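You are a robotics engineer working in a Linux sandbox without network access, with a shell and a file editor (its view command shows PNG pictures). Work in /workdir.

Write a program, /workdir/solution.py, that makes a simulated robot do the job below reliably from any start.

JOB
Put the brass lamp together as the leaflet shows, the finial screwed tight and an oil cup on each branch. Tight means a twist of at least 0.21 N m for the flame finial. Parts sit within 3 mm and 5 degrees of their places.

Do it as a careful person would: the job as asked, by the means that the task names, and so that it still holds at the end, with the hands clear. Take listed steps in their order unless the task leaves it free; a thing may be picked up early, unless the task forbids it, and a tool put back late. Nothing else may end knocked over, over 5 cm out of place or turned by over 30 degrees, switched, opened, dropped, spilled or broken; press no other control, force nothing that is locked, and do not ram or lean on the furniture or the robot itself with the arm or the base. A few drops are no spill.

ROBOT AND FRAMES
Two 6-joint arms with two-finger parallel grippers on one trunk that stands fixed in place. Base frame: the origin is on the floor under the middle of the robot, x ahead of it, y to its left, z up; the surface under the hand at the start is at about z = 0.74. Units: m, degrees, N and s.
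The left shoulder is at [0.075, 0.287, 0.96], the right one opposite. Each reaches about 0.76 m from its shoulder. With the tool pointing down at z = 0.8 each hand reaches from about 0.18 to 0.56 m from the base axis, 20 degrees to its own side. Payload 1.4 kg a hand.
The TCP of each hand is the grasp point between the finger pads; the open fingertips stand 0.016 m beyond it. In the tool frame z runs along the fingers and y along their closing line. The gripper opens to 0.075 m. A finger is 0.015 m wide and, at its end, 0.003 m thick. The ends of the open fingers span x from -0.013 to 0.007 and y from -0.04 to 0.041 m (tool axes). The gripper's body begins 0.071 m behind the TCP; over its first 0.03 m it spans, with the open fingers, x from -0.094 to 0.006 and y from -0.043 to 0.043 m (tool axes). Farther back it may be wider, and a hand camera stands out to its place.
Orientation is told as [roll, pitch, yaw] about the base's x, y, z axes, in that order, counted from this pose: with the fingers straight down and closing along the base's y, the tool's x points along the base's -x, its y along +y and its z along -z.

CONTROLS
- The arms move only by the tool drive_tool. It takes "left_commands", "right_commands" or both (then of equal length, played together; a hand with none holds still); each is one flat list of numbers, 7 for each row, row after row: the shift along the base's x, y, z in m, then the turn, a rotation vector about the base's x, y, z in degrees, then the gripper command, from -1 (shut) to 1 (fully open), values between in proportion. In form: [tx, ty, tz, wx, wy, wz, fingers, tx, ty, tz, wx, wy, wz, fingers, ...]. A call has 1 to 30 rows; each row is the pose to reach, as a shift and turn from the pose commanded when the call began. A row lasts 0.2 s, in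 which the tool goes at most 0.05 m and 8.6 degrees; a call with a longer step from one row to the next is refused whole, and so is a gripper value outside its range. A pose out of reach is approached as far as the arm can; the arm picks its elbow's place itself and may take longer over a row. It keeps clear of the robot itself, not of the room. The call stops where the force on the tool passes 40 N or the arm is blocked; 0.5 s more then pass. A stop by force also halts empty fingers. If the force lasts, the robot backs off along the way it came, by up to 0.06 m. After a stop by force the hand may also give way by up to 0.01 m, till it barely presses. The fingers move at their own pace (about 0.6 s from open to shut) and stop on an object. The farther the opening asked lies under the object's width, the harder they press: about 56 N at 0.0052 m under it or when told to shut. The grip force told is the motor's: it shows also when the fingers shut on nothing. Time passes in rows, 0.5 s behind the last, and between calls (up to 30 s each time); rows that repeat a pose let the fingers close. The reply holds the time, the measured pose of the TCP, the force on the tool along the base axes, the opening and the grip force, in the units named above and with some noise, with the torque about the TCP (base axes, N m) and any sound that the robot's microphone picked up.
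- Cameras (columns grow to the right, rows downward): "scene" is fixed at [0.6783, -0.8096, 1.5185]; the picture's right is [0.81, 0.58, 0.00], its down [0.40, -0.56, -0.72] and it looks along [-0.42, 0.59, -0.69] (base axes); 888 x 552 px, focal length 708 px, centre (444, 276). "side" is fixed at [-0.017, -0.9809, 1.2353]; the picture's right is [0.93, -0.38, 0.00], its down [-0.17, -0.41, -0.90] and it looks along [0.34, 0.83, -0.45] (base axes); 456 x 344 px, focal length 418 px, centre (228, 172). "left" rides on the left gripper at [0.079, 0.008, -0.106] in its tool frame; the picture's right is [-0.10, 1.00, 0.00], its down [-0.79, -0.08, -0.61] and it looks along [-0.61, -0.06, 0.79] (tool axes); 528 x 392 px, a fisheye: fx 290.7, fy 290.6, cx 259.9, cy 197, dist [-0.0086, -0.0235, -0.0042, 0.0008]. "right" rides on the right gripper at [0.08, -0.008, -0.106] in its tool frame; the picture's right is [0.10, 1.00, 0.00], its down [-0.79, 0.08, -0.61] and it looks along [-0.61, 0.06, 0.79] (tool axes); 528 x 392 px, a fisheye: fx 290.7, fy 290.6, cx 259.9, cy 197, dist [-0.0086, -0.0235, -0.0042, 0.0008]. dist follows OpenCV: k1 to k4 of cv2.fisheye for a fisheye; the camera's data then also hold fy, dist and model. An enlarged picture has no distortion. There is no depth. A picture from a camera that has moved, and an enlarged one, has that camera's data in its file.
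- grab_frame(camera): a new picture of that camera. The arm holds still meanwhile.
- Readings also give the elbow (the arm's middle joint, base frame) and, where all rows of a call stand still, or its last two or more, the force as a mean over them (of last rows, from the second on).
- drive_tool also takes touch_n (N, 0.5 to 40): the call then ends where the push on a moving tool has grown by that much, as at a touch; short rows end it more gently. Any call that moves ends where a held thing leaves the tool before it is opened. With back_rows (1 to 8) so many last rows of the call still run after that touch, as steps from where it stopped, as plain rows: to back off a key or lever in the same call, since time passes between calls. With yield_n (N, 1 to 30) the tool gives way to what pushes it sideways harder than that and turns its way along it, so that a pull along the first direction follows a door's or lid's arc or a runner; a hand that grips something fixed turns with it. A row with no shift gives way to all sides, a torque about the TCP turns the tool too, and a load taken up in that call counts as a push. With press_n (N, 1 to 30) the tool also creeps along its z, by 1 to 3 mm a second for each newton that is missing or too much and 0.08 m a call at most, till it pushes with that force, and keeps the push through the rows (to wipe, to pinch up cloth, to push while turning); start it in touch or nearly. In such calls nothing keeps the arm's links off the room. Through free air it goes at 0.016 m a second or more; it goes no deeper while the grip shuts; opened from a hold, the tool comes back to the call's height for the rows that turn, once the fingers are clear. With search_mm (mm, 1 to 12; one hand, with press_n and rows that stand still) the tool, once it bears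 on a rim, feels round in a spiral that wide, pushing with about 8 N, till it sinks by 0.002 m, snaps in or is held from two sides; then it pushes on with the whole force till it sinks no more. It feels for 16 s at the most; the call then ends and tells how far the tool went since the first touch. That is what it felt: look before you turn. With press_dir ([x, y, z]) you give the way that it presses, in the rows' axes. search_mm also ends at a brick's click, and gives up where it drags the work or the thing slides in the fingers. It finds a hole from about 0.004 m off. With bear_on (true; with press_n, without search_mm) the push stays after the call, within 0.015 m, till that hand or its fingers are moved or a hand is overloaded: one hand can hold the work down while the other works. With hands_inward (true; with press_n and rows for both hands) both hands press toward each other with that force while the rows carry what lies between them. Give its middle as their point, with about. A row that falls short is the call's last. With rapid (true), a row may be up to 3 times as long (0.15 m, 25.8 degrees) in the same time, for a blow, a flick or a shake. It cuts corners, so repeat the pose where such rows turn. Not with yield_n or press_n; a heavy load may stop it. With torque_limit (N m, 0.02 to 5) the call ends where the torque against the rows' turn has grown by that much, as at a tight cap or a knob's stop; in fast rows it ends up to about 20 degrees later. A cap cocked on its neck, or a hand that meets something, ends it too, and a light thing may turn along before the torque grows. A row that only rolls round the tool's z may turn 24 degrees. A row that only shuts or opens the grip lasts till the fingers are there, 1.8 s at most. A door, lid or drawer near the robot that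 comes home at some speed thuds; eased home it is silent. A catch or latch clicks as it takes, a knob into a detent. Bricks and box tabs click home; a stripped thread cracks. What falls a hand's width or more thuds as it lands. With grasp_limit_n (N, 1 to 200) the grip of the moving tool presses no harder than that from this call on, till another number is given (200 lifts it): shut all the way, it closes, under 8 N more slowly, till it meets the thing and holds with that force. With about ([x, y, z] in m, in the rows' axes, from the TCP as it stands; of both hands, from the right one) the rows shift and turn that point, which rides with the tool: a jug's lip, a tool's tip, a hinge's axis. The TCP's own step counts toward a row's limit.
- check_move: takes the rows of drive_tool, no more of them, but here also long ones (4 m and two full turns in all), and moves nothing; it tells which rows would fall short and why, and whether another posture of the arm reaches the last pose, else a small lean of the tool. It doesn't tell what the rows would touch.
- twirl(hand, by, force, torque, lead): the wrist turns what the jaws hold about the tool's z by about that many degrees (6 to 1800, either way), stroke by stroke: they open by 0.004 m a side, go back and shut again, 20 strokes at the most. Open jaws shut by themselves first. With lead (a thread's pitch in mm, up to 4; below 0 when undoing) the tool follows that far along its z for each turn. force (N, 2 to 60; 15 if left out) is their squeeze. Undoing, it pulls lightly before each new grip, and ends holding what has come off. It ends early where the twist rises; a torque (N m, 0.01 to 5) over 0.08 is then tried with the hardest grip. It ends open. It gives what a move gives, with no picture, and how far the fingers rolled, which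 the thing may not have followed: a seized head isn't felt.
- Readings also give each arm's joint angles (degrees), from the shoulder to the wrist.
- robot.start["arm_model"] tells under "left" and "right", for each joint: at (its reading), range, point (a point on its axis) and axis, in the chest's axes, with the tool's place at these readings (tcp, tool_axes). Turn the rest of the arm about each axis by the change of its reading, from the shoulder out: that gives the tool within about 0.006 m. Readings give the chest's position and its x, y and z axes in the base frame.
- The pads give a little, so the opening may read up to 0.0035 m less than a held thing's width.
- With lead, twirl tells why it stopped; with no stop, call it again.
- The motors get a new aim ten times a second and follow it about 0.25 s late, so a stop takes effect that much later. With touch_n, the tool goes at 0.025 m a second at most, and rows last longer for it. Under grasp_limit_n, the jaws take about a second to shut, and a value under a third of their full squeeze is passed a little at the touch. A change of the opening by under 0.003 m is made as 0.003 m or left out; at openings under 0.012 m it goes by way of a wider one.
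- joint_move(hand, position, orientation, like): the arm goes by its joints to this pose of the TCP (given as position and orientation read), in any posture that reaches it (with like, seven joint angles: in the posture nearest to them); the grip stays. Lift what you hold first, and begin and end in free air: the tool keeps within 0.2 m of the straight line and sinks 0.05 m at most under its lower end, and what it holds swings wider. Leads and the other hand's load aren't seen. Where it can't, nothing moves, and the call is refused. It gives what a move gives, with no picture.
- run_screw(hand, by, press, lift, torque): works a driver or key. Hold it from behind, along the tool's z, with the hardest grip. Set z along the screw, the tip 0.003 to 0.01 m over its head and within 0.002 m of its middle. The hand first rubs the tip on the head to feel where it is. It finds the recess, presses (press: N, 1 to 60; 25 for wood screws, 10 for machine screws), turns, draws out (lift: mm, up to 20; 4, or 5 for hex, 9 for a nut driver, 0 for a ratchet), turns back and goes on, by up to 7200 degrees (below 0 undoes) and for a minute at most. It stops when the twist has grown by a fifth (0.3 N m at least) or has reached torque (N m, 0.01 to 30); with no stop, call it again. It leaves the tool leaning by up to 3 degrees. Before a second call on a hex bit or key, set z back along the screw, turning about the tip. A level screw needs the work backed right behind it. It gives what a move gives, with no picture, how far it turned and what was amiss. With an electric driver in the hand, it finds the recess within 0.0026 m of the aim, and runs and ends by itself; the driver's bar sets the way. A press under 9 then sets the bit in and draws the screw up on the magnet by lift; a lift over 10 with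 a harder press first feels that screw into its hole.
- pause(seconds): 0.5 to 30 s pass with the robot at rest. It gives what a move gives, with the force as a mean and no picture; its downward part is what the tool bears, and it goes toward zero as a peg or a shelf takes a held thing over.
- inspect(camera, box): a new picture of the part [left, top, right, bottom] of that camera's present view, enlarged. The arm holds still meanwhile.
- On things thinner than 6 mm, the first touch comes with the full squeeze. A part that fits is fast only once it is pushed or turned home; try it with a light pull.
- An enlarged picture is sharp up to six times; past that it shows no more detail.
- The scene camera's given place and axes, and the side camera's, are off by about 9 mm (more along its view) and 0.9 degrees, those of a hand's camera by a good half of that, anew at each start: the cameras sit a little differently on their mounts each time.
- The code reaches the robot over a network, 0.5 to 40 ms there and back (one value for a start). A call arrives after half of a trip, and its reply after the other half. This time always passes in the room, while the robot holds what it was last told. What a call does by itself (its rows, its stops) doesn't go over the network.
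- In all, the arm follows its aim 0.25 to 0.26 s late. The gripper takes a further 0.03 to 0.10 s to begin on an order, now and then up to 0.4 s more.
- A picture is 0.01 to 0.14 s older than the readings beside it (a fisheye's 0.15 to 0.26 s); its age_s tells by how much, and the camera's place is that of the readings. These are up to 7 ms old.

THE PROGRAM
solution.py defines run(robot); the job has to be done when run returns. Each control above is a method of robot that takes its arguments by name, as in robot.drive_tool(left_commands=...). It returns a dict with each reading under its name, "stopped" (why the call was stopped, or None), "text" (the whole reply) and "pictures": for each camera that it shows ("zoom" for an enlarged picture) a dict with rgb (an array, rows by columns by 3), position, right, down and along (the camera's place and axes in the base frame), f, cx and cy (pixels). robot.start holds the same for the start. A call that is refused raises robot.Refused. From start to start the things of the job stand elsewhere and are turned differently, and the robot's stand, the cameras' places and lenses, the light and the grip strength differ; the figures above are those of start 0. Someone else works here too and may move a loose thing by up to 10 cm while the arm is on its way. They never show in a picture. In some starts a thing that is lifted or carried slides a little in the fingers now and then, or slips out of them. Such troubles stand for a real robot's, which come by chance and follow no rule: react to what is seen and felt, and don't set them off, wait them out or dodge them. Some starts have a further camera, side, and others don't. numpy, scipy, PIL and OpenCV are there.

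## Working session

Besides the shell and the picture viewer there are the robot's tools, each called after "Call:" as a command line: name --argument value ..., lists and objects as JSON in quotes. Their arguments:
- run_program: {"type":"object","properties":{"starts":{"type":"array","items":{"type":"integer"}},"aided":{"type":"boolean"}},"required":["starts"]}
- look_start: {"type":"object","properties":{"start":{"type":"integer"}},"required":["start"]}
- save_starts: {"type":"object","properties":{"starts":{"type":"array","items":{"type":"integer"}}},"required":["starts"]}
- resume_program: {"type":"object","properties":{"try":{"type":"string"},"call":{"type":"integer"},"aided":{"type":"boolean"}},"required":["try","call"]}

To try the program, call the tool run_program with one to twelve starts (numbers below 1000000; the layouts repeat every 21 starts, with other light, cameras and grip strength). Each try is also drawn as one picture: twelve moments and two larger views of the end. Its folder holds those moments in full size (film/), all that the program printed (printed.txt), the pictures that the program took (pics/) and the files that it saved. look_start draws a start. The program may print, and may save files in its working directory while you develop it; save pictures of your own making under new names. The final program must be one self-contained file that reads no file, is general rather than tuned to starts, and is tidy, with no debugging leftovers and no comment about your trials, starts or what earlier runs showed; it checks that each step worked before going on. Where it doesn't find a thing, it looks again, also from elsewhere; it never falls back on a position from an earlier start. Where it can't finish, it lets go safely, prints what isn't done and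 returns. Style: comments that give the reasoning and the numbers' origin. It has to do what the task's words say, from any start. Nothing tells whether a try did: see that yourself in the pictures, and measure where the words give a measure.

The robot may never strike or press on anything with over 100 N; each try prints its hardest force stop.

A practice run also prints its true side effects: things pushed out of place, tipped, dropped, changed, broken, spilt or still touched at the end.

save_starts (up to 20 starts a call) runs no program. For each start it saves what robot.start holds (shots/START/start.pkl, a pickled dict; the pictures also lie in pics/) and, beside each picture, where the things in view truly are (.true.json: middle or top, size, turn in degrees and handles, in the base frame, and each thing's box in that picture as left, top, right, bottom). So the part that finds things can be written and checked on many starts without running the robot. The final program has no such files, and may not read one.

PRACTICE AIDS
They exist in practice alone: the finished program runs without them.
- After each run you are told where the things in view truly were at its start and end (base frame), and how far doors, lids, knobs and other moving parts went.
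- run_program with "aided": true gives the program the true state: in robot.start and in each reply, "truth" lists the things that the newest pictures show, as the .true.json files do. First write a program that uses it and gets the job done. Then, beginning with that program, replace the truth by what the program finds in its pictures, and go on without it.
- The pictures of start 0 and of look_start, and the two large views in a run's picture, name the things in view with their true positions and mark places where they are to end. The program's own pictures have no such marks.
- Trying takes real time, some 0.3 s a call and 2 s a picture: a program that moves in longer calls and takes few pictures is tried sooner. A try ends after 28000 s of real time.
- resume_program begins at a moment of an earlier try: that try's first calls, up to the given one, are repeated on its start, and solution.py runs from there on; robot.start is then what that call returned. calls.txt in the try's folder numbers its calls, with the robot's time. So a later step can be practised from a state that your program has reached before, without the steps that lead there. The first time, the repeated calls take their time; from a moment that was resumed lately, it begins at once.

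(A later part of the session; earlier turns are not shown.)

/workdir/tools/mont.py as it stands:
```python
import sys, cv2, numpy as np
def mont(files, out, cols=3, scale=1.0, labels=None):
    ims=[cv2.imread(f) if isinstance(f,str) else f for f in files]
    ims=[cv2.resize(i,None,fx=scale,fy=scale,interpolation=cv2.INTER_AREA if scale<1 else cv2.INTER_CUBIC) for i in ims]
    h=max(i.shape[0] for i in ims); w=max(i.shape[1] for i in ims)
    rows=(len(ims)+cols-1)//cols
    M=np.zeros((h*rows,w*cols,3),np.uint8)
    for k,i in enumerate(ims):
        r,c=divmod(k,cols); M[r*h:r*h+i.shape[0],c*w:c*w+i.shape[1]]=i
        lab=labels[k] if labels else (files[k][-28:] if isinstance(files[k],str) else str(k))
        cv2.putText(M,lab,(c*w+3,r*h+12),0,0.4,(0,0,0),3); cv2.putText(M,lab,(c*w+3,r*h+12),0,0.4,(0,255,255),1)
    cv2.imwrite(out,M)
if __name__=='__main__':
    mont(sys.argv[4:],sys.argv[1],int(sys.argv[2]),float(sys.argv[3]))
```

Call:
run_program --starts '[15,0,4,7]'

```text
start 15: the program ran to its end; ended at 26 s after 39 calls; force stops 0; side effects: none; picture: runs/004_start15/film.png
truly, at the start (base frame, m): lamp foot middle [0.45, 0.09, 0.849], turned -90.0 degrees; drip dish middle [0.572, 0.279, 0.75], turned 167.0 degrees; stout lamp stem middle [0.359, 0.297, 0.76], turned 180.0 degrees; branch ring middle [0.434, 0.27, 0.749], turned -147.0 degrees; slim lamp stem middle [0.461, 0.362, 0.765], turned 51.0 degrees; star oil bowl middle [0.593, 0.427, 0.753], turned 130.0 degrees; lamp bead middle [0.53, 0.574, 0.747], turned -76.0 degrees; lamp branch middle [0.631, -0.162, 0.748], turned 67.0 degrees; small oil cup middle [0.341, -0.053, 0.754], turned -101.0 degrees; lamp branch middle [0.435, -0.085, 0.748], turned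 75.0 degrees; small oil cup middle [0.574, 0.031, 0.754], turned 169.0 degrees; lamp branch middle [0.593, 0.105, 0.748], turned -176.0 degrees; small oil cup middle [0.383, -0.166, 0.754], turned -124.0 degrees; lamp branch middle [0.689, 0.022, 0.748], turned -122.0 degrees; small oil cup middle [0.458, -0.282, 0.754], turned 75.0 degrees; flame finial middle [0.328, 0.186, 0.749], turned 162.0 degrees
truly, at the end (base frame, m): lamp foot middle [0.45, 0.09, 0.849], turned -90.0 degrees; drip dish middle [0.572, 0.279, 0.75], turned 167.0 degrees; stout lamp stem middle [0.359, 0.297, 0.76], turned 180.0 degrees; branch ring middle [0.434, 0.27, 0.749], turned -147.0 degrees; slim lamp stem middle [0.461, 0.362, 0.765], turned 51.0 degrees; star oil bowl middle [0.593, 0.427, 0.753], turned 130.0 degrees; lamp bead middle [0.53, 0.574, 0.747], turned -76.0 degrees; lamp branch middle [0.631, -0.162, 0.748], turned 67.0 degrees; small oil cup middle [0.341, -0.053, 0.754], turned -101.0 degrees; lamp branch middle [0.435, -0.085, 0.748], turned 75.0 degrees; small oil cup middle [0.574, 0.031, 0.754], turned 169.0 degrees; lamp branch middle [0.593, 0.105, 0.748], turned -176.0 degrees; small oil cup middle [0.383, -0.166, 0.754], turned -124.0 degrees; lamp branch middle [0.689, 0.022, 0.748], turned -122.0 degrees; small oil cup middle [0.458, -0.282, 0.754], turned 75.0 degrees; flame finial middle [0.328, 0.186, 0.749], turned 162.0 degrees
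13.878838539123535 1.71 times; it has an f, cx and cy of its own {'position': array([ 0.2197, -0.4623,  1.0666]), 'right': array([-0.0979,  0.9951, -0.0163]), 'down': array([0.7923, 0.0878, 0.6038]), 'along': array([ 0.6022,  0.0463, -0.797 ]), 'f': 498.4, 'cx': 251.9, 'cy': 257.3, 'age_s': 0.187, 'rgb': (528, 528, 3)}
14.388280153274536 0.42 times; it has an f, cx and cy of its own {'position': array([ 0.2197, -0.4623,  1.0666]), 'right': array([-0.0979,  0.9951, -0.0162]), 'down': array([0.7923, 0.0879, 0.6038]), 'along': array([ 0.6022,  0.0463, -0.797 ]), 'f': 123.1, 'cx': 263.8, 'cy': 263.8, 'age_s': 0.204, 'rgb': (528, 528, 3)}
14.884021520614624 2.98 times; it has an f, cx and cy of its own {'position': array([ 0.2198, -0.4621,  1.0666]), 'right': array([-0.0988,  0.995 , -0.0159]), 'down': array([0.7926, 0.0883, 0.6034]), 'along': array([ 0.6017,  0.0471, -0.7973]), 'f': 865.1, 'cx': 1002.6, 'cy': 786.6, 'age_s': 0.188, 'rgb': (528, 528, 3)}
15.152977228164673 3.04 times; it has an f, cx and cy of its own {'position': array([-0.2351,  1.5281,  1.6173]), 'right': array([-0.8896, -0.4568,  0.    ]), 'down': array([-0.2078,  0.4047, -0.8905]), 'along': array([ 0.4068, -0.7922, -0.4549]), 'f': 1436.6, 'cx': 237.1, 'cy': 238.9, 'age_s': 0.054, 'rgb': (344, 456, 3)}
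15.27309799194336 {'stopped': None, 'text': 'right hand would fall short: row 2, 3 (row 2: joint 4 at its end (1 is at the shoulder); short by 0.06 m and 0.0 degrees; no clear posture reaches the last pose from here)', 'right hand would fall short': 'row 2, 3 (row 2: joint 4 at its end (1 is at the shoulder); short by 0.06 m and 0.0 degrees; no clear posture reaches the last pose from here)', 'pictures': {}}
15.753156661987305 t: 25.5
left_position: [0.2879, 0.2724, 0.9896]
left_orientation: [0.3, -0.2, 0.1]
left_contact_force: [0.3, 0.2, -0.5]
left_mean force: [0.1, 0.08, -0.15]
left_ft_torque: [0.01, 0.03, -0.02]
left_grip_width: 0.075
left_finger_force: 0.0
left_joint angles: [6.0, 0.1, 0.0, 102.3, 77.4, 90.3, 6.1]
left_elbow: [0.0801, 0.2979, 1.2241]
right_position: [0.2983, -0.4564, 0.9599]
right_orientation: [-1.0, 0.5, 0.0]
right_contact_force: [-0.3, 1.0, -0.2]
right_mean force: [-0.12, 0.03, 0.26]
right_ft_torque: [-0.02, 0.03, 0.0]
right_grip_width: 0.075
right_finger_force: 0.0
right_joint angles: [-28.4, 11.2, 0.0, 97.0, 71.8, 91.1, -28.4]
right_elbow: [0.1229, -0.334, 1.219]
chest position: [0.0002, -0.0002, 0.9601]
chest axes: [[1.0, 0.0, 0.0], [0.0, 1.0, 0.0], [0.0, 0.0, 1.0]]

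start 0: the program ran to its end; ended at 25 s after 39 calls; force stops 0; side effects: none; picture: runs/004_start0/film.png
truly, at the start (base frame, m): lamp foot middle [0.293, -0.113, 0.849], turned 173.0 degrees; drip dish middle [0.48, 0.073, 0.75], turned -162.0 degrees; stout lamp stem middle [0.252, 0.227, 0.76], turned -108.0 degrees; branch ring middle [0.364, 0.075, 0.749], turned 166.0 degrees; slim lamp stem middle [0.486, -0.074, 0.765], turned 49.0 degrees; star oil bowl middle [0.413, 0.248, 0.753], turned -13.0 degrees; lamp bead middle [0.301, 0.322, 0.747], turned 110.0 degrees; lamp branch middle [0.587, -0.21, 0.748], turned -106.0 degrees; small oil cup middle [0.49, -0.145, 0.754], turned -30.0 degrees; lamp branch middle [0.486, -0.243, 0.748], turned -54.0 degrees; small oil cup middle [0.239, -0.256, 0.754], turned 56.0 degrees; lamp branch middle [0.335, -0.224, 0.753], turned 179.0 degrees; small oil cup middle [0.29, -0.555, 0.754], turned 54.0 degrees; lamp branch middle [0.547, -0.363, 0.748], turned -45.0 degrees; small oil cup middle [0.239, -0.427, 0.754], turned -44.0 degrees; flame finial middle [0.514, 0.255, 0.749], turned 170.0 degrees
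truly, at the end (base frame, m): lamp foot middle [0.293, -0.113, 0.849], turned 173.0 degrees; drip dish middle [0.48, 0.073, 0.75], turned -162.0 degrees; stout lamp stem middle [0.252, 0.227, 0.76], turned -108.0 degrees; branch ring middle [0.364, 0.075, 0.749], turned 166.0 degrees; slim lamp stem middle [0.486, -0.074, 0.765], turned 49.0 degrees; star oil bowl middle [0.413, 0.248, 0.753], turned -13.0 degrees; lamp bead middle [0.301, 0.322, 0.747], turned 110.0 degrees; lamp branch middle [0.587, -0.21, 0.748], turned -106.0 degrees; small oil cup middle [0.49, -0.145, 0.754], turned -30.0 degrees; lamp branch middle [0.486, -0.243, 0.748], turned -54.0 degrees; small oil cup middle [0.239, -0.256, 0.754], turned 56.0 degrees; lamp branch middle [0.335, -0.224, 0.753], turned 179.0 degrees; small oil cup middle [0.29, -0.555, 0.754], turned 54.0 degrees; lamp branch middle [0.547, -0.363, 0.748], turned -45.0 degrees; small oil cup middle [0.239, -0.427, 0.754], turned -44.0 degrees; flame finial middle [0.514, 0.255, 0.749], turned 170.0 degrees
pictures'])
14.457958936691284 1.71 times; it has an f, cx and cy of its own {'position': array([ 0.2482, -0.2887,  1.0714]), 'right': array([-0.0968,  0.9953,  0.0031]), 'down': array([0.7901, 0.0749, 0.6085]), 'along': array([ 0.6053,  0.0612, -0.7936]), 'f': 498.4, 'cx': 251.9, 'cy': 257.3, 'age_s': 0.228, 'rgb': (528, 528, 3)}
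15.091504335403442 0.42 times; it has an f, cx and cy of its own {'position': array([ 0.2482, -0.2887,  1.0714]), 'right': array([-0.0968,  0.9953,  0.0031]), 'down': array([0.7901, 0.0749, 0.6085]), 'along': array([ 0.6053,  0.0612, -0.7936]), 'f': 123.1, 'cx': 263.8, 'cy': 263.8, 'age_s': 0.234, 'rgb': (528, 528, 3)}
15.681390523910522 2.98 times; it has an f, cx and cy of its own {'position': array([ 0.2482, -0.2887,  1.0714]), 'right': array([-0.0968,  0.9953,  0.0031]), 'down': array([0.7901, 0.0749, 0.6085]), 'along': array([ 0.6053,  0.0612, -0.7936]), 'f': 865.1, 'cx': 1002.6, 'cy': 786.6, 'age_s': 0.251, 'rgb': (528, 528, 3)}
15.996578931808472 3.04 times; it has an f, cx and cy of its own {'position': array([-0.017 , -0.9809,  1.2353]), 'right': array([ 0.9265, -0.3763,  0.    ]), 'down': array([-0.1679, -0.4134, -0.895 ]), 'along': array([ 0.3368,  0.8292, -0.4462]), 'f': 1271.8, 'cx': 237.1, 'cy': 238.9, 'age_s': 0.078, 'rgb': (344, 456, 3)}
16.098284244537354 {'stopped': None, 'text': 'right hand would fall short: row 2, 3 (row 2: joint 4 at its end (1 is at the shoulder); short by 0.066 m and 0.0 degrees; no clear posture reaches the last pose from here)', 'right hand would fall short': 'row 2, 3 (row 2: joint 4 at its end (1 is at the shoulder); short by 0.066 m and 0.0 degrees; no clear posture reaches the last pose from here)', 'pictures': {}}
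16.58292818069458 t: 25.2
left_position: [0.2619, 0.0822, 1.0125]
left_orientation: [0.3, -0.2, 0.0]
left_contact_force: [0.7, 0.6, 0.1]
left_mean force: [-0.11, 0.4, 0.02]
left_ft_torque: [0.02, 0.02, 0.0]
left_grip_width: 0.075
left_finger_force: 0.1
left_joint angles: [41.7, 12.9, 0.0, 82.7, 84.4, 90.3, 41.7]
left_elbow: [0.119, 0.2469, 1.2171]
right_position: [0.3271, -0.2807, 0.9651]
right_orientation: [0.1, 0.3, 0.0]
right_contact_force: [1.6, -0.3, 0.4]
right_mean force: [0.7, 0.22, 0.55]
right_ft_torque: [-0.01, 0.0, 0.0]
right_grip_width: 0.075
right_finger_force: 0.1
right_joint angles: [3.5, 9.0, 0.0, 98.3, 73.0, 89.9, 3.5]
right_elbow: [0.1208, -0.2961, 1.2211]
chest position: [-0.0001, -0.0, 0.96]
chest axes: [[1.0, 0.0, 0.0], [0.0, 1.0, 0.0], [0.0, 0.0, 1.0]]

start 4: the program ran to its end; ended at 25 s after 39 calls; force stops 0; side effects: none; picture: runs/004_start4/film.png
truly, at the start (base frame, m): lamp foot middle [0.485, 0.042, 0.849], turned -89.0 degrees; drip dish middle [0.575, 0.21, 0.75], turned -90.0 degrees; stout lamp stem middle [0.47, 0.204, 0.76], turned -175.0 degrees; branch ring middle [0.66, 0.374, 0.749], turned 115.0 degrees; slim lamp stem middle [0.411, 0.316, 0.765], turned -130.0 degrees; star oil bowl middle [0.492, 0.448, 0.753], turned 81.0 degrees; lamp bead middle [0.414, 0.267, 0.747], turned 5.0 degrees; lamp branch middle [0.417, -0.278, 0.748], turned 111.0 degrees; small oil cup middle [0.404, 0.164, 0.754], turned 85.0 degrees; lamp branch middle [0.63, -0.128, 0.767], turned -126.0 degrees; small oil cup middle [0.45, -0.137, 0.754], turned -101.0 degrees; lamp branch middle [0.39, -0.108, 0.748], turned -125.0 degrees; small oil cup middle [0.542, -0.36, 0.754], turned 14.0 degrees; lamp branch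 middle [0.724, -0.007, 0.748], turned -59.0 degrees; small oil cup middle [0.455, -0.425, 0.754], turned -8.0 degrees; flame finial middle [0.692, 0.201, 0.749], turned 95.0 degrees
truly, at the end (base frame, m): lamp foot middle [0.485, 0.042, 0.849], turned -89.0 degrees; drip dish middle [0.575, 0.21, 0.75], turned -90.0 degrees; stout lamp stem middle [0.47, 0.204, 0.76], turned -175.0 degrees; branch ring middle [0.66, 0.374, 0.749], turned 115.0 degrees; slim lamp stem middle [0.411, 0.316, 0.765], turned -130.0 degrees; star oil bowl middle [0.492, 0.448, 0.753], turned 81.0 degrees; lamp bead middle [0.414, 0.267, 0.747], turned 5.0 degrees; lamp branch middle [0.417, -0.278, 0.748], turned 111.0 degrees; small oil cup middle [0.404, 0.164, 0.754], turned 85.0 degrees; lamp branch middle [0.63, -0.128, 0.767], turned -126.0 degrees; small oil cup middle [0.45, -0.137, 0.754], turned -101.0 degrees; lamp branch middle [0.39, -0.108, 0.748], turned -125.0 degrees; small oil cup middle [0.542, -0.36, 0.754], turned 14.0 degrees; lamp branch middle [0.724, -0.007, 0.748], turned -59.0 degrees; small oil cup middle [0.455, -0.425, 0.754], turned -8.0 degrees; flame finial middle [0.692, 0.201, 0.749], turned 95.0 degrees
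 times; it has an f, cx and cy of its own {'position': array([ 0.2304, -0.1886,  1.071 ]), 'right': array([-1.019e-01,  9.948e-01, -4.000e-04]), 'down': array([0.7903, 0.0812, 0.6073]), 'along': array([ 0.6042,  0.0615, -0.7945]), 'f': 498.4, 'cx': 251.9, 'cy': 257.3, 'age_s': 0.168, 'rgb': (528, 528, 3)}
14.318435907363892 0.42 times; it has an f, cx and cy of its own {'position': array([ 0.2306, -0.1889,  1.071 ]), 'right': array([-1.005e-01,  9.949e-01, -4.000e-04]), 'down': array([0.7904, 0.0801, 0.6073]), 'along': array([ 0.6043,  0.0607, -0.7945]), 'f': 123.1, 'cx': 263.8, 'cy': 263.8, 'age_s': 0.185, 'rgb': (528, 528, 3)}
14.842952728271484 2.98 times; it has an f, cx and cy of its own {'position': array([ 0.2306, -0.1891,  1.071 ]), 'right': array([-9.99e-02,  9.95e-01, -4.00e-04]), 'down': array([0.7905, 0.0797, 0.6073]), 'along': array([ 0.6043,  0.0603, -0.7945]), 'f': 865.1, 'cx': 1002.6, 'cy': 786.6, 'age_s': 0.158, 'rgb': (528, 528, 3)}
15.08572793006897 3.04 times; it has an f, cx and cy of its own {'position': array([ 0.2773, -0.8748,  1.182 ]), 'right': array([ 0.9718, -0.2357,  0.    ]), 'down': array([-0.0948, -0.3907, -0.9156]), 'along': array([ 0.2158,  0.8898, -0.402 ]), 'f': 1234.0, 'cx': 237.1, 'cy': 238.9, 'age_s': 0.118, 'rgb': (344, 456, 3)}
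15.190500497817993 {'stopped': None, 'text': 'right hand would fall short: row 2, 3 (row 2: joint 4 at its end (1 is at the shoulder); short by 0.065 m and 0.0 degrees; no clear posture reaches the last pose from here)', 'right hand would fall short': 'row 2, 3 (row 2: joint 4 at its end (1 is at the shoulder); short by 0.065 m and 0.0 degrees; no clear posture reaches the last pose from here)', 'pictures': {}}
15.711265325546265 t: 25.4
left_position: [0.2419, 0.4836, 0.962]
left_orientation: [0.7, 0.1, 0.0]
left_contact_force: [-0.2, -0.5, -0.3]
left_mean force: [0.16, 0.21, -0.36]
left_ft_torque: [0.01, -0.01, -0.02]
left_grip_width: 0.0751
left_finger_force: 0.0
left_joint angles: [-38.8, 4.0, 0.0, 104.6, 71.1, 90.6, -38.8]
left_elbow: [0.09, 0.3242, 1.223]
right_position: [0.3104, -0.1813, 0.9648]
right_orientation: [0.0, 0.3, 0.1]
right_contact_force: [0.6, -0.1, 0.6]
right_mean force: [0.31, 0.33, 0.41]
right_ft_torque: [-0.03, 0.0, 0.0]
right_grip_width: 0.0751
right_finger_force: 0.0
right_joint angles: [21.9, 10.2, 0.0, 97.0, 73.1, 89.9, 21.8]
right_elbow: [0.122, -0.2751, 1.2199]
chest position: [0.0001, 0.0001, 0.96]
chest axes: [[1.0, 0.0, 0.0], [0.0, 1.0, 0.0], [0.0, 0.0, 1.0]]

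start 7: the program ran to its end; ended at 24 s after 39 calls; force stops 0; side effects: none; picture: runs/004_start7/film.png
truly, at the start (base frame, m): lamp foot middle [0.451, 0.046, 0.849], turned -90.0 degrees; drip dish middle [0.547, 0.211, 0.75], turned 8.0 degrees; stout lamp stem middle [0.428, 0.201, 0.76], turned -97.0 degrees; branch ring middle [0.357, 0.25, 0.749], turned -97.0 degrees; slim lamp stem middle [0.375, 0.427, 0.765], turned 56.0 degrees; star oil bowl middle [0.513, 0.491, 0.753], turned 155.0 degrees; lamp bead middle [0.429, 0.378, 0.747], turned -85.0 degrees; lamp branch middle [0.348, 0.174, 0.748], turned -3.0 degrees; small oil cup middle [0.582, 0.074, 0.754], turned 126.0 degrees; lamp branch middle [0.317, -0.197, 0.748], turned -96.0 degrees; small oil cup middle [0.403, -0.185, 0.754], turned -36.0 degrees; lamp branch middle [0.725, -0.071, 0.748], turned -168.0 degrees; small oil cup middle [0.322, -0.015, 0.754], turned 161.0 degrees; lamp branch middle [0.407, -0.289, 0.748], turned 101.0 degrees; small oil cup middle [0.681, -0.191, 0.754], turned 90.0 degrees; flame finial middle [0.531, 0.363, 0.749], turned 166.0 degrees
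truly, at the end (base frame, m): lamp foot middle [0.451, 0.046, 0.849], turned -90.0 degrees; drip dish middle [0.547, 0.211, 0.75], turned 8.0 degrees; stout lamp stem middle [0.428, 0.201, 0.76], turned -97.0 degrees; branch ring middle [0.357, 0.25, 0.749], turned -97.0 degrees; slim lamp stem middle [0.375, 0.427, 0.765], turned 56.0 degrees; star oil bowl middle [0.513, 0.491, 0.753], turned 155.0 degrees; lamp bead middle [0.429, 0.378, 0.747], turned -85.0 degrees; lamp branch middle [0.348, 0.174, 0.748], turned -3.0 degrees; small oil cup middle [0.582, 0.074, 0.754], turned 126.0 degrees; lamp branch middle [0.317, -0.197, 0.748], turned -96.0 degrees; small oil cup middle [0.403, -0.185, 0.754], turned -36.0 degrees; lamp branch middle [0.725, -0.071, 0.748], turned -168.0 degrees; small oil cup middle [0.322, -0.015, 0.754], turned 161.0 degrees; lamp branch middle [0.407, -0.289, 0.748], turned 101.0 degrees; small oil cup middle [0.681, -0.191, 0.754], turned 90.0 degrees; flame finial middle [0.531, 0.363, 0.749], turned 166.0 degrees
es'])
14.279881238937378 1.71 times; it has an f, cx and cy of its own {'position': array([ 0.1881, -0.1182,  1.0691]), 'right': array([-0.1012,  0.9948, -0.0058]), 'down': array([0.7866, 0.0836, 0.6118]), 'along': array([ 0.6092,  0.0573, -0.7909]), 'f': 498.4, 'cx': 251.9, 'cy': 257.3, 'age_s': 0.217, 'rgb': (528, 528, 3)}
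14.944782257080078 0.42 times; it has an f, cx and cy of its own {'position': array([ 0.1881, -0.1182,  1.0691]), 'right': array([-0.1012,  0.9948, -0.0059]), 'down': array([0.7866, 0.0836, 0.6117]), 'along': array([ 0.6091,  0.0572, -0.791 ]), 'f': 123.1, 'cx': 263.8, 'cy': 263.8, 'age_s': 0.214, 'rgb': (528, 528, 3)}
15.506848812103271 2.98 times; it has an f, cx and cy of its own {'position': array([ 0.1881, -0.1182,  1.0692]), 'right': array([-0.1012,  0.9948, -0.0059]), 'down': array([0.7867, 0.0837, 0.6117]), 'along': array([ 0.6091,  0.0572, -0.791 ]), 'f': 865.1, 'cx': 1002.6, 'cy': 786.6, 'age_s': 0.234, 'rgb': (528, 528, 3)}
15.936675310134888 3.04 times; it has an f, cx and cy of its own {'position': array([-0.1459,  1.234 ,  1.1931]), 'right': array([-0.8926, -0.4509,  0.    ]), 'down': array([-0.1215,  0.2406, -0.963 ]), 'along': array([ 0.4342, -0.8595, -0.2695]), 'f': 1436.6, 'cx': 237.1, 'cy': 238.9, 'age_s': 0.091, 'rgb': (344, 456, 3)}
16.019224166870117 {'stopped': None, 'text': 'right hand would fall short: row 2, 3 (row 2: joint 4 at its end (1 is at the shoulder); short by 0.044 m and 0.0 degrees; no clear posture reaches the last pose from here)', 'right hand would fall short': 'row 2, 3 (row 2: joint 4 at its end (1 is at the shoulder); short by 0.044 m and 0.0 degrees; no clear posture reaches the last pose from here)', 'pictures': {}}
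16.49498987197876 t: 24.3
left_position: [0.2962, 0.2619, 0.964]
left_orientation: [0.3, 0.0, 0.1]
left_contact_force: [0.0, 0.3, 0.1]
left_mean force: [0.12, 0.08, -0.16]
left_ft_torque: [0.02, 0.02, 0.01]
left_grip_width: 0.0751
left_finger_force: 0.0
left_joint angles: [7.9, 2.5, 0.0, 105.7, 71.8, 90.3, 7.9]
left_elbow: [0.0911, 0.2962, 1.224]
right_position: [0.2676, -0.1102, 0.9632]
right_orientation: [-0.3, 0.0, 0.2]
right_contact_force: [0.9, 0.9, 0.5]
right_mean force: [0.44, 0.52, 0.35]
right_ft_torque: [0.01, -0.01, 0.0]
right_grip_width: 0.0751
right_finger_force: 0.1
right_joint angles: [37.2, 9.7, 0.0, 97.9, 72.6, 90.3, 37.0]
right_elbow: [0.111, -0.2611, 1.22]
chest position: [-0.0001, -0.0002, 0.9601]
chest axes: [[1.0, 0.0, 0.0], [0.0, 1.0, 0.0], [0.0, 0.0, 1.0]]
```

```bash
cd /workdir; grep -v "^left\|^right\|^chest" runs/004_start15/printed.txt | head -38 | cut -c1-220; ls runs/004_start15/pics | wc -l; ls runs/004_start15/pics | tail -22; stat -c '%y %n' runs/004*/film.png
```

```text
/workdir/runs/004_start15 2 ['.link', 'solution.py', 'printed.txt', 'pics']
hold 0.41 0.8 [0.2983, -0.3958, 0.9583] [-0.8, 0.6, 0.0] [0.4, -0.6, -0.3] [-18.2, 6.2, 0.0, 103.1, 71.1, 90.9, -18.2] None []
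t: 0.8
mv 0.88 1.7 [0.2979, -0.4544, 0.9563] [-1.0, 0.6, 0.0] [-1.0, 1.1, -1.5] [-28.1, 11.0, 0.0, 98.0, 71.1, 91.1, -28.1] None []
ax0 1 1.26 2.5 [0.2994, -0.4548, 0.9572] [-1.0, 0.6, 0.0] [-1.2, 1.5, -1.4] [-28.1, 11.3, 0.0, 97.4, 71.3, 91.1, -28.1] None []
ax0 1 1.64 3.2 [0.3026, -0.4548, 0.9582] [-1.0, 0.5, 0.2] [-3.7, 0.8, -2.0] [-27.8, 11.9, 0.0, 96.5, 71.6, 91.1, -28.0] None []
ax0 1 2.02 4.0 [0.3049, -0.4562, 0.9582] [-1.0, 0.5, 0.1] [-1.4, 0.3, -0.3] [-27.8, 12.4, 0.0, 95.8, 71.7, 91.1, -28.0] None []
ax0 1 2.4 4.7 [0.3057, -0.4572, 0.9593] [-1.1, 0.4, -0.1] [0.1, 0.4, 1.0] [-27.9, 12.5, 0.0, 95.4, 71.9, 91.1, -27.9] None []
ax0 1 2.78 5.5 [0.3063, -0.4566, 0.9584] [-1.0, 0.6, 0.0] [-1.6, 0.9, 0.1] [-27.7, 12.8, 0.0, 95.3, 71.9, 91.1, -27.8] None []
ax0 -1 3.33 6.2 [0.3061, -0.457, 0.9585] [-1.0, 0.5, 0.0] [0.9, -0.3, 1.5] [-27.8, 12.8, 0.0, 95.3, 71.9, 91.1, -27.8] None []
ax0 -1 3.71 7.0 [0.3043, -0.4574, 0.9577] [-0.9, 0.7, 0.0] [1.1, -0.1, 0.6] [-28.0, 12.7, 0.0, 95.6, 71.9, 91.1, -28.0] None []
ax0 -1 4.08 7.7 [0.3034, -0.4568, 0.958] [-0.9, 0.8, -0.1] [0.7, -0.6, 0.6] [-28.0, 12.5, 0.0, 95.9, 71.9, 91.1, -28.0] None []
ax0 -1 4.45 8.4 [0.3016, -0.456, 0.957] [-0.8, 0.9, 0.0] [1.0, 0.2, 0.5] [-28.1, 12.3, 0.0, 96.4, 71.8, 91.1, -28.1] None []
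ax0 -1 4.82 9.2 [0.2999, -0.4562, 0.9574] [-0.8, 0.9, 0.0] [1.4, -0.1, 0.3] [-28.3, 11.9, 0.0, 96.7, 71.8, 91.1, -28.2] None []
ax1 1 5.2 9.9 [0.2993, -0.4548, 0.957] [-0.8, 1.0, 0.1] [0.7, -0.7, -0.3] [-28.1, 11.7, 0.0, 97.1, 71.7, 91.1, -28.1] None []
ax1 1 5.58 10.7 [0.2983, -0.453, 0.9563] [-0.7, 1.0, 0.0] [0.8, -0.1, 0.7] [-27.9, 11.4, 0.0, 97.6, 71.6, 91.1, -27.9] None []
ax1 1 6.1 11.4 [0.2977, -0.4516, 0.9568] [-0.7, 1.0, 0.1] [1.2, -0.9, 0.2] [-27.7, 11.1, 0.0, 97.8, 71.6, 91.1, -27.8] None []
ax1 1 6.46 12.2 [0.2983, -0.4496, 0.9568] [-0.7, 1.0, 0.0] [-0.4, -0.5, -0.3] [-27.3, 11.0, 0.0, 97.9, 71.6, 91.1, -27.4] None []
ax1 1 6.82 12.9 [0.2982, -0.448, 0.9571] [-0.7, 1.0, 0.0] [0.8, -1.2, 0.1] [-27.1, 10.8, 0.0, 98.1, 71.6, 91.1, -27.1] None []
ax1 -1 7.17 13.7 [0.2977, -0.4487, 0.9572] [-0.7, 1.0, -0.1] [-0.2, -0.3, 0.0] [-27.3, 10.8, 0.0, 98.1, 71.6, 91.1, -27.2] None []
ax1 -1 7.54 14.4 [0.2973, -0.4494, 0.957] [-0.7, 1.0, -0.1] [1.0, 0.3, 0.0] [-27.4, 10.8, 0.0, 98.1, 71.6, 91.1, -27.3] None []
ax1 -1 7.9 15.2 [0.2973, -0.4513, 0.9579] [-0.8, 0.9, 0.0] [0.0, 0.4, -0.3] [-27.7, 10.9, 0.0, 97.9, 71.6, 91.1, -27.7] None []
ax1 -1 8.26 15.9 [0.2971, -0.453, 0.9583] [-0.9, 0.7, 0.0] [0.0, 1.1, -0.6] [-28.0, 10.9, 0.0, 97.7, 71.7, 91.1, -28.0] None []
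ax1 -1 8.79 16.7 [0.2981, -0.4558, 0.9594] [-1.0, 0.6, 0.0] [-2.4, 2.0, -1.9] [-28.3, 11.1, 0.0, 97.1, 71.8, 91.1, -28.3] None []
ax2 1 9.15 17.4 [0.2984, -0.4559, 0.961] [-1.0, 0.5, 0.0] [-2.1, 1.2, -1.0] [-28.3, 11.2, 0.0, 96.6, 72.2, 91.1, -28.3] None []
ax2 1 9.5 18.2 [0.2981, -0.4558, 0.962] [-0.9, 0.6, 0.0] [-0.6, 1.3, -0.7] [-28.3, 11.2, 0.0, 96.5, 72.4, 91.1, -28.4] None []
ax2 1 9.86 18.9 [0.2984, -0.4558, 0.9642] [-0.9, 0.7, 0.0] [-1.8, 1.2, -0.8] [-28.3, 11.2, 0.0, 95.9, 73.0, 91.1, -28.3] None []
ax2 1 10.21 19.7 [0.2974, -0.4551, 0.9649] [-0.8, 0.9, 0.0] [-0.9, 0.6, -0.7] [-28.3, 11.2, 0.0, 95.9, 73.3, 91.1, -28.3] None []
ax2 1 10.57 20.4 [0.2979, -0.4554, 0.9662] [-0.9, 0.8, 0.1] [0.1, 0.1, -1.0] [-28.3, 11.2, 0.0, 95.6, 73.5, 91.1, -28.3] None []
ax2 -1 10.93 21.2 [0.2982, -0.4558, 0.966] [-0.9, 0.7, 0.0] [0.1, -0.1, 0.3] [-28.3, 11.2, 0.0, 95.6, 73.4, 91.1, -28.4] None []
ax2 -1 11.5 21.9 [0.299, -0.4556, 0.9654] [-1.0, 0.6, 0.1] [0.5, 0.6, 0.6] [-28.2, 11.2, 0.0, 95.7, 73.1, 91.1, -28.3] None []
ax2 -1 11.88 22.7 [0.2993, -0.4551, 0.9632] [-1.0, 0.5, 0.2] [1.3, -1.2, 1.9] [-28.1, 11.2, 0.0, 96.2, 72.6, 91.1, -28.3] None []
ax2 -1 12.24 23.4 [0.2985, -0.4557, 0.9622] [-0.9, 0.6, 0.0] [-0.2, -0.6, -0.5] [-28.3, 11.2, 0.0, 96.5, 72.4, 91.1, -28.3] None []
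ax2 -1 12.61 24.2 [0.2984, -0.4565, 0.9598] [-1.0, 0.5, 0.0] [0.3, 0.4, 0.4] [-28.4, 11.2, 0.0, 97.0, 71.8, 91.1, -28.4] None []
13.26620602607727 taken dict_keys(['stopped', 'text', 'taken', 'pictures'])
13.878838539123535 1.71 times; it has an f, cx and cy of its own {'position': array([ 0.2197, -0.4623,  1.0666]), 'right': array([-0.0979,  0.9951, -0.0163]), 'down': array([0.7923, 0.0878, 0.6038]), 'along': array([ 0.6
14.388280153274536 0.42 times; it has an f, cx and cy of its own {'position': array([ 0.2197, -0.4623,  1.0666]), 'right': array([-0.0979,  0.9951, -0.0162]), 'down': array([0.7923, 0.0879, 0.6038]), 'along': array([ 0.6
14.884021520614624 2.98 times; it has an f, cx and cy of its own {'position': array([ 0.2198, -0.4621,  1.0666]), 'right': array([-0.0988,  0.995 , -0.0159]), 'down': array([0.7926, 0.0883, 0.6034]), 'along': array([ 0.6
18
000_left.json
000_left.png
000_right.json
000_right.png
000_scene.json
000_scene.png
000_side.json
000_side.png
037_right.json
037_right.png
038_zoom.json
038_zoom.png
039_zoom.json
039_zoom.png
040_zoom.json
040_zoom.png
041_zoom.json
041_zoom.png
1970-01-01 00:00:00.000000000 +0000 runs/004_start0/film.png
1970-01-01 00:00:00.000000000 +0000 runs/004_start15/film.png
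1970-01-01 00:00:00.000000000 +0000 runs/004_start4/film.png
1970-01-01 00:00:00.000000000 +0000 runs/004_start7/film.png
```

```bash
cd /workdir; mkdir -p src
cat > src/kin.py <<'E'
import numpy as np
from scipy.spatial.transform import Rotation

DOWN = np.diag([-1.0, 1.0, -1.0])
UP = np.array([0.0, 0.0, 1.0])
SIDES = ('left', 'right')


def unit(v):
    v = np.asarray(v, float)
    return v / (np.linalg.norm(v) + 1e-12)


def rot(v):
    """Rotation matrix of a rotation vector in radians."""
    x, y, z = (float(c) for c in v)
    a = (x * x + y * y + z * z) ** 0.5
    K = np.array([[0, -z, y], [z, 0, -x], [-y, x, 0]])
    if a < 1e-9:
        return np.eye(3) + K
    return np.eye(3) + np.sin(a) / a * K + (1 - np.cos(a)) / (a * a) * (K @ K)


def rotvec(R):
    return Rotation.from_matrix(R).as_rotvec()


def turn(axis, degrees):
    return rot(unit(axis) * np.radians(degrees))


def pose(R=np.eye(3), p=(0, 0, 0)):
    T = np.eye(4)
    T[:3, :3], T[:3, 3] = R, p
    return T


def inv(T):
    return pose(T[:3, :3].T, -T[:3, :3].T @ T[:3, 3])


def apply(T, p):
    return np.asarray(p) @ T[:3, :3].T + T[:3, 3]


SHOULDER = {'left': np.array([0.06, 0.3, 0.96]), 'right': np.array([0.06, -0.3, 0.96])}
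YAW_SIGN = {'left': -1.0, 'right': 1.0}
UPPER, FORE, FORE_BEND, WRIST = 0.264, 0.2523, np.radians(13.76), 0.074
TCP_OFF = np.array([0.044, 0.0, 0.1663])
Q_LOW = np.array([-148, -88, 2, -88, 2, -118.0])
Q_HIGH = np.array([173, 118, 175, 88, 178, 118.0])


def fk(side, q):
    """q: six angles (deg). Gives TCP pose and shoulder, elbow, wrist, hand points"""
    s = YAW_SIGN[side]
    a = np.radians(q)
    h = np.array([np.cos(s * a[0]), np.sin(s * a[0]), 0.0])
    n = np.array([-h[1], h[0], 0.0])
    d = lambda t: h * np.sin(t) + UP * np.cos(t)
    p2 = SHOULDER[side] + 0.02 * h
    p3 = p2 + UPPER * d(a[1])
    p4 = p3 + FORE * d(a[1] + a[2] - FORE_BEND)
    t = a[1] + a[2] + a[3]
    u, w = d(t), d(t + np.pi / 2)
    p5 = p4 + WRIST * u
    b = s * (np.pi / 2 - a[4])
    z = u * np.cos(b) + n * np.sin(b)
    y0 = np.cross(z, w)
    c = s * a[5]
    x = w * np.cos(c) + y0 * np.sin(c)
    R = np.stack([x, np.cross(z, x), z], 1)
    return pose(R, p5 + R @ TCP_OFF), np.array([p2, p3, p4, p5])


def ik(side, T):
    """T: (...,4,4). Gives angles (...,6) and margin in degrees (negative if out of reach)"""
    s = YAW_SIGN[side]
    R, p = T[..., :3, :3], T[..., :3, 3]
    W = p - R @ TCP_OFF - SHOULDER[side]
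    yaw = np.arctan2(W[..., 1], W[..., 0])
    h = np.stack([np.cos(yaw), np.sin(yaw), 0 * yaw], -1)
    n = np.stack([-np.sin(yaw), np.cos(yaw), 0 * yaw], -1)
    x, z = R[..., 0], R[..., 2]
    b = np.arcsin(np.clip((z * n).sum(-1), -1, 1))
    t = np.arctan2((z * h).sum(-1), z[..., 2])
    t = np.where(t < -np.pi / 3, t + 2 * np.pi, t)
    w = h * np.cos(t)[..., None] - UP * np.sin(t)[..., None]
    c = np.arctan2((x * np.cross(z, w)).sum(-1), (x * w).sum(-1))
    r = np.hypot(W[..., 0], W[..., 1]) - 0.02 - WRIST * np.sin(t)
    v = W[..., 2] - WRIST * np.cos(t)
    L = np.hypot(r, v)
    e = np.arccos(np.clip((L * L - UPPER ** 2 - FORE ** 2) / (2 * UPPER * FORE), -1, 1))
    a2 = np.arctan2(r, v) - np.arctan2(FORE * np.sin(e), UPPER + FORE * np.cos(e))
    a3 = e + FORE_BEND
    q = np.degrees(np.stack([s * yaw, a2, a3, t - a2 - a3, np.pi / 2 - s * b, s * c], -1))
    margin = np.minimum(q - Q_LOW, Q_HIGH - q).min(-1)
    return q, np.minimum(margin, (UPPER + FORE - L) * 1000)


def read_pose(r, side):
    R = Rotation.from_euler('xyz', r[side + '_orientation'], degrees=True).as_matrix() @ DOWN
    return pose(R, r[side + '_position'])
E
python3 - <<'E'
import sys,pickle; sys.path.insert(0,'/workdir/src')
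from kin import *
np.set_printoptions(precision=4,suppress=True)
for s in (0,4,13,15):
    st=pickle.load(open(f'/workdir/shots/{s}/start.pkl','rb'))
    for side in SIDES:
        m=st['arm_model'][side]; q=np.array(m['at'])[[0,1,3,4,5,6]]
        T,_=fk(side,q); T0=pose(np.array(m['tool_axes']).T,np.array(m['tcp'])+[0,0,.96])
        p=st['pictures'][side]; C=pose(np.stack([p['right'],p['down'],p['along']],1),p['position']); M=inv(T0)@C
        print(s,side,(T[:3,3]-T0[:3,3])*1000,np.degrees(rotvec(T[:3,:3]@T0[:3,:3].T)),ik(side,T0)[0]-q, M[:3,3], np.degrees(rotvec(M[:3,:3])),p['f'],p['cx'],p['cy'])
E
```

```text
0 left [ 0.0734 -0.0081  0.0297] [-0.0011 -0.0004  0.0069] [ 0.0084 -0.0131  0.0224 -0.0084  0.0006  0.0024] [ 0.079   0.0082 -0.1062] [-28.434  -31.3249  91.7862] 290.7 259.9 197.0
0 right [ 0.0188  0.0029 -0.0277] [-0.0006 -0.0025  0.0026] [-0.0003 -0.0024 -0.0037  0.0083 -0.0012  0.0001] [ 0.08   -0.0082 -0.106 ] [-30.5677 -27.6962  81.1295] 290.7 259.9 197.0
4 left [ 0.0223 -0.0029 -0.004 ] [-0.0053  0.0067 -0.0025] [-0.0038 -0.0106  0.0104 -0.0083 -0.      0.0019] [ 0.0788  0.0076 -0.1062] [-28.2917 -31.3512  91.7754] 290.7 259.9 197.0
4 right [0.085  0.0229 0.0007] [ 0.001  -0.0031 -0.0021] [ 0.0038 -0.0159  0.0209 -0.0021 -0.0009  0.0021] [ 0.08   -0.0078 -0.1059] [-30.4496 -27.6784  81.1112] 290.7 259.9 197.0
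13 left [ 0.0774 -0.0193 -0.0401] [ 0.0064 -0.0013 -0.0026] [ 0.0005 -0.0196  0.0157  0.0017 -0.0062  0.0036] [ 0.0797  0.0071 -0.1058] [-28.4408 -31.2774  91.6618] 290.7 259.9 197.0
13 right [ 0.0576 -0.031  -0.0063] [-0.002  -0.0032  0.0062] [-0.0035 -0.0118  0.0128  0.0007 -0.0012  0.0028] [ 0.0796 -0.0072 -0.1061] [-30.5651 -27.6212  80.9889] 290.7 259.9 197.0
15 left [ 0.0471 -0.0479 -0.0272] [-0.003   0.0002  0.0045] [-0.0062 -0.0111  0.0042  0.0067  0.0028 -0.0129] [ 0.0789  0.0079 -0.106 ] [-28.4796 -31.3092  91.7566] 290.7 259.9 197.0
15 right [ 0.0749  0.0008 -0.0065] [-0.0049 -0.0006  0.0015] [-0.0077 -0.0138  0.0122  0.0038 -0.0045 -0.0055] [ 0.0799 -0.0081 -0.1061] [-30.5892 -27.6921  81.0672] 290.7 259.9 197.0
```

```bash
cd /workdir; cat > solution.py <<'E'
import numpy as np, pickle
def proj(p,X):
    d=np.array(X)-p['position']; return np.array([d@p['right'],d@p['down']])/(d@p['along'])*p['f']+[p['cx'],p['cy']], d@p['along']
def run(robot):
    S=robot.start; out=[]
    tr=S['truth']; 
    things=tr if isinstance(tr,list) else tr
    pickle.dump(tr,open('truth.pkl','wb'))
    if isinstance(tr,dict): things=tr.get('things') or list(tr.values())[0]
    items=[(t['name'],t['centre'],max(t['size'])) for t in things]
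    items+= [('rodtip',np.array(things[0]['centre'])+[0,0,.1],0.03),('base',np.array(things[0]['centre'])+[0,0,-.09],0.15)]
    for s in ('left','right'): items+=[(s,np.array(S[s+'_position'])+[0,0,.06],0.2),(s+'tip',np.array(S[s+'_position'])+[0,0,.02],0.08)]
    for cam in ('scene','side'):
        p=S['pictures'][cam]; H,W=p['rgb'].shape[:2]
        for name,c,sz in items:
            u,z=proj(p,c); h=max(sz*p['f']/z*0.7,H/12*0.78); w=h*W/H
            if not(0<u[0]<W and 0<u[1]<H): continue
            r=robot.inspect(camera=cam,box=[max(0,int(u[0]-w)),max(0,int(u[1]-h)),min(W,int(u[0]+w)),min(H,int(u[1]+h))])
            out.append((cam,name,c,r['pictures']['zoom']))
    pickle.dump(out,open('zooms.pkl','wb'))
E
```

```text
(no output)
```

Call:
run_program --starts '[7,4]' --aided true

```text
start 7: the program ran to its end; ended at 1 s after 44 calls; force stops 0; side effects: none; picture: runs/005_start7/film.png
truly, at the start (base frame, m): lamp foot middle [0.451, 0.046, 0.849], turned -90.0 degrees; drip dish middle [0.547, 0.211, 0.75], turned 8.0 degrees; stout lamp stem middle [0.428, 0.201, 0.76], turned -97.0 degrees; branch ring middle [0.357, 0.25, 0.749], turned -97.0 degrees; slim lamp stem middle [0.375, 0.427, 0.765], turned 56.0 degrees; star oil bowl middle [0.513, 0.491, 0.753], turned 155.0 degrees; lamp bead middle [0.429, 0.378, 0.747], turned -85.0 degrees; lamp branch middle [0.348, 0.174, 0.748], turned -3.0 degrees; small oil cup middle [0.582, 0.074, 0.754], turned 126.0 degrees; lamp branch middle [0.317, -0.197, 0.748], turned -96.0 degrees; small oil cup middle [0.403, -0.185, 0.754], turned -36.0 degrees; lamp branch middle [0.725, -0.071, 0.748], turned -168.0 degrees; small oil cup middle [0.322, -0.015, 0.754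], turned 161.0 degrees; lamp branch middle [0.407, -0.289, 0.748], turned 101.0 degrees; small oil cup middle [0.681, -0.191, 0.754], turned 90.0 degrees; flame finial middle [0.531, 0.363, 0.749], turned 166.0 degrees
truly, at the end (base frame, m): lamp foot middle [0.451, 0.046, 0.849], turned -90.0 degrees; drip dish middle [0.547, 0.211, 0.75], turned 8.0 degrees; stout lamp stem middle [0.428, 0.201, 0.76], turned -97.0 degrees; branch ring middle [0.357, 0.25, 0.749], turned -97.0 degrees; slim lamp stem middle [0.375, 0.427, 0.765], turned 56.0 degrees; star oil bowl middle [0.513, 0.491, 0.753], turned 155.0 degrees; lamp bead middle [0.429, 0.378, 0.747], turned -85.0 degrees; lamp branch middle [0.348, 0.174, 0.748], turned -3.0 degrees; small oil cup middle [0.582, 0.074, 0.754], turned 126.0 degrees; lamp branch middle [0.317, -0.197, 0.748], turned -96.0 degrees; small oil cup middle [0.403, -0.185, 0.754], turned -36.0 degrees; lamp branch middle [0.725, -0.071, 0.748], turned -168.0 degrees; small oil cup middle [0.322, -0.015, 0.754], turned 161.0 degrees; lamp branch middle [0.407, -0.289, 0.748], turned 101.0 degrees; small oil cup middle [0.681, -0.191, 0.754], turned 90.0 degrees; flame finial middle [0.531, 0.363, 0.749], turned 166.0 degrees

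start 4: the program ran to its end; ended at 2 s after 44 calls; force stops 0; side effects: none; picture: runs/005_start4/film.png
truly, at the start (base frame, m): lamp foot middle [0.485, 0.042, 0.849], turned -89.0 degrees; drip dish middle [0.575, 0.21, 0.75], turned -90.0 degrees; stout lamp stem middle [0.47, 0.204, 0.76], turned -175.0 degrees; branch ring middle [0.66, 0.374, 0.749], turned 115.0 degrees; slim lamp stem middle [0.411, 0.316, 0.765], turned -130.0 degrees; star oil bowl middle [0.492, 0.448, 0.753], turned 81.0 degrees; lamp bead middle [0.414, 0.267, 0.747], turned 5.0 degrees; lamp branch middle [0.417, -0.278, 0.748], turned 111.0 degrees; small oil cup middle [0.404, 0.164, 0.754], turned 85.0 degrees; lamp branch middle [0.63, -0.128, 0.767], turned -126.0 degrees; small oil cup middle [0.45, -0.137, 0.754], turned -101.0 degrees; lamp branch middle [0.39, -0.108, 0.748], turned -125.0 degrees; small oil cup middle [0.542, -0.36, 0.754], turned 14.0 degrees; lamp branch middle [0.724, -0.007, 0.748], turned -59.0 degrees; small oil cup middle [0.455, -0.425, 0.754], turned -8.0 degrees; flame finial middle [0.692, 0.201, 0.749], turned 95.0 degrees
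truly, at the end (base frame, m): lamp foot middle [0.485, 0.042, 0.849], turned -89.0 degrees; drip dish middle [0.575, 0.21, 0.75], turned -90.0 degrees; stout lamp stem middle [0.47, 0.204, 0.76], turned -175.0 degrees; branch ring middle [0.66, 0.374, 0.749], turned 115.0 degrees; slim lamp stem middle [0.411, 0.316, 0.765], turned -130.0 degrees; star oil bowl middle [0.492, 0.448, 0.753], turned 81.0 degrees; lamp bead middle [0.414, 0.267, 0.747], turned 5.0 degrees; lamp branch middle [0.417, -0.278, 0.748], turned 111.0 degrees; small oil cup middle [0.404, 0.164, 0.754], turned 85.0 degrees; lamp branch middle [0.63, -0.128, 0.767], turned -126.0 degrees; small oil cup middle [0.45, -0.137, 0.754], turned -101.0 degrees; lamp branch middle [0.39, -0.108, 0.748], turned -125.0 degrees; small oil cup middle [0.542, -0.36, 0.754], turned 14.0 degrees; lamp branch middle [0.724, -0.007, 0.748], turned -59.0 degrees; small oil cup middle [0.455, -0.425, 0.754], turned -8.0 degrees; flame finial middle [0.692, 0.201, 0.749], turned 95.0 degrees
```

```bash
cd /workdir; python3 - <<'E'
import pickle,sys,cv2
sys.path.insert(0,'tools'); from mont import mont
Z=pickle.load(open('runs/005_start7/zooms.pkl','rb'))+pickle.load(open('runs/005_start4/zooms.pkl','rb'))
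print([(i,z[0],z[1],round(z[3]['f'])) for i,z in enumerate(Z)][:44])
g=lambda i:Z[i][3]['rgb'][:,:,::-1].copy()
mont([g(i) for i in (18,20,62,64)],'v/a.png',2,1)
mont([g(i) for i in (40,42,41,43,84,86,85,87)],'v/b.png',4,1)
crop=lambda i:g(i)[56:496,194:694]
mont([crop(i) for i in (7,9,11,13,51,53,55,57,15,59,16,60)],'v/c.png',4,1)
E
```

```text
[(0, 'scene', 'lamp foot', 2287), (1, 'scene', 'drip dish', 5581), (2, 'scene', 'stout lamp stem', 5805), (3, 'scene', 'branch ring', 5814), (4, 'scene', 'slim lamp stem', 5805), (5, 'scene', 'star oil bowl', 5814), (6, 'scene', 'lamp bead', 5805), (7, 'scene', 'lamp branch', 5814), (8, 'scene', 'small oil cup', 5855), (9, 'scene', 'lamp branch', 5805), (10, 'scene', 'small oil cup', 5805), (11, 'scene', 'lamp branch', 5814), (12, 'scene', 'small oil cup', 5855), (13, 'scene', 'lamp branch', 5611), (14, 'scene', 'small oil cup', 5805), (15, 'scene', 'flame finial', 5814), (16, 'scene', 'rodtip', 5855), (17, 'scene', 'base', 3489), (18, 'scene', 'left', 2649), (19, 'scene', 'lefttip', 5805), (20, 'scene', 'right', 2179), (21, 'scene', 'righttip', 5565), (22, 'side', 'lamp foot', 1534), (23, 'side', 'drip dish', 3123), (24, 'side', 'stout lamp stem', 3592), (25, 'side', 'branch ring', 3612), (26, 'side', 'slim lamp stem', 3612), (27, 'side', 'star oil bowl', 2622), (28, 'side', 'lamp bead', 3592), (29, 'side', 'lamp branch', 3612), (30, 'side', 'small oil cup', 3612), (31, 'side', 'lamp branch', 3652), (32, 'side', 'small oil cup', 3652), (33, 'side', 'lamp branch', 3652), (34, 'side', 'small oil cup', 3612), (35, 'side', 'lamp branch', 3652), (36, 'side', 'small oil cup', 3592), (37, 'side', 'flame finial', 3612), (38, 'side', 'rodtip', 3612), (39, 'side', 'base', 2268), (40, 'side', 'left', 1314), (41, 'side', 'lefttip', 3315),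 (42, 'side', 'right', 1626), (43, 'side', 'righttip', 3612)]
```

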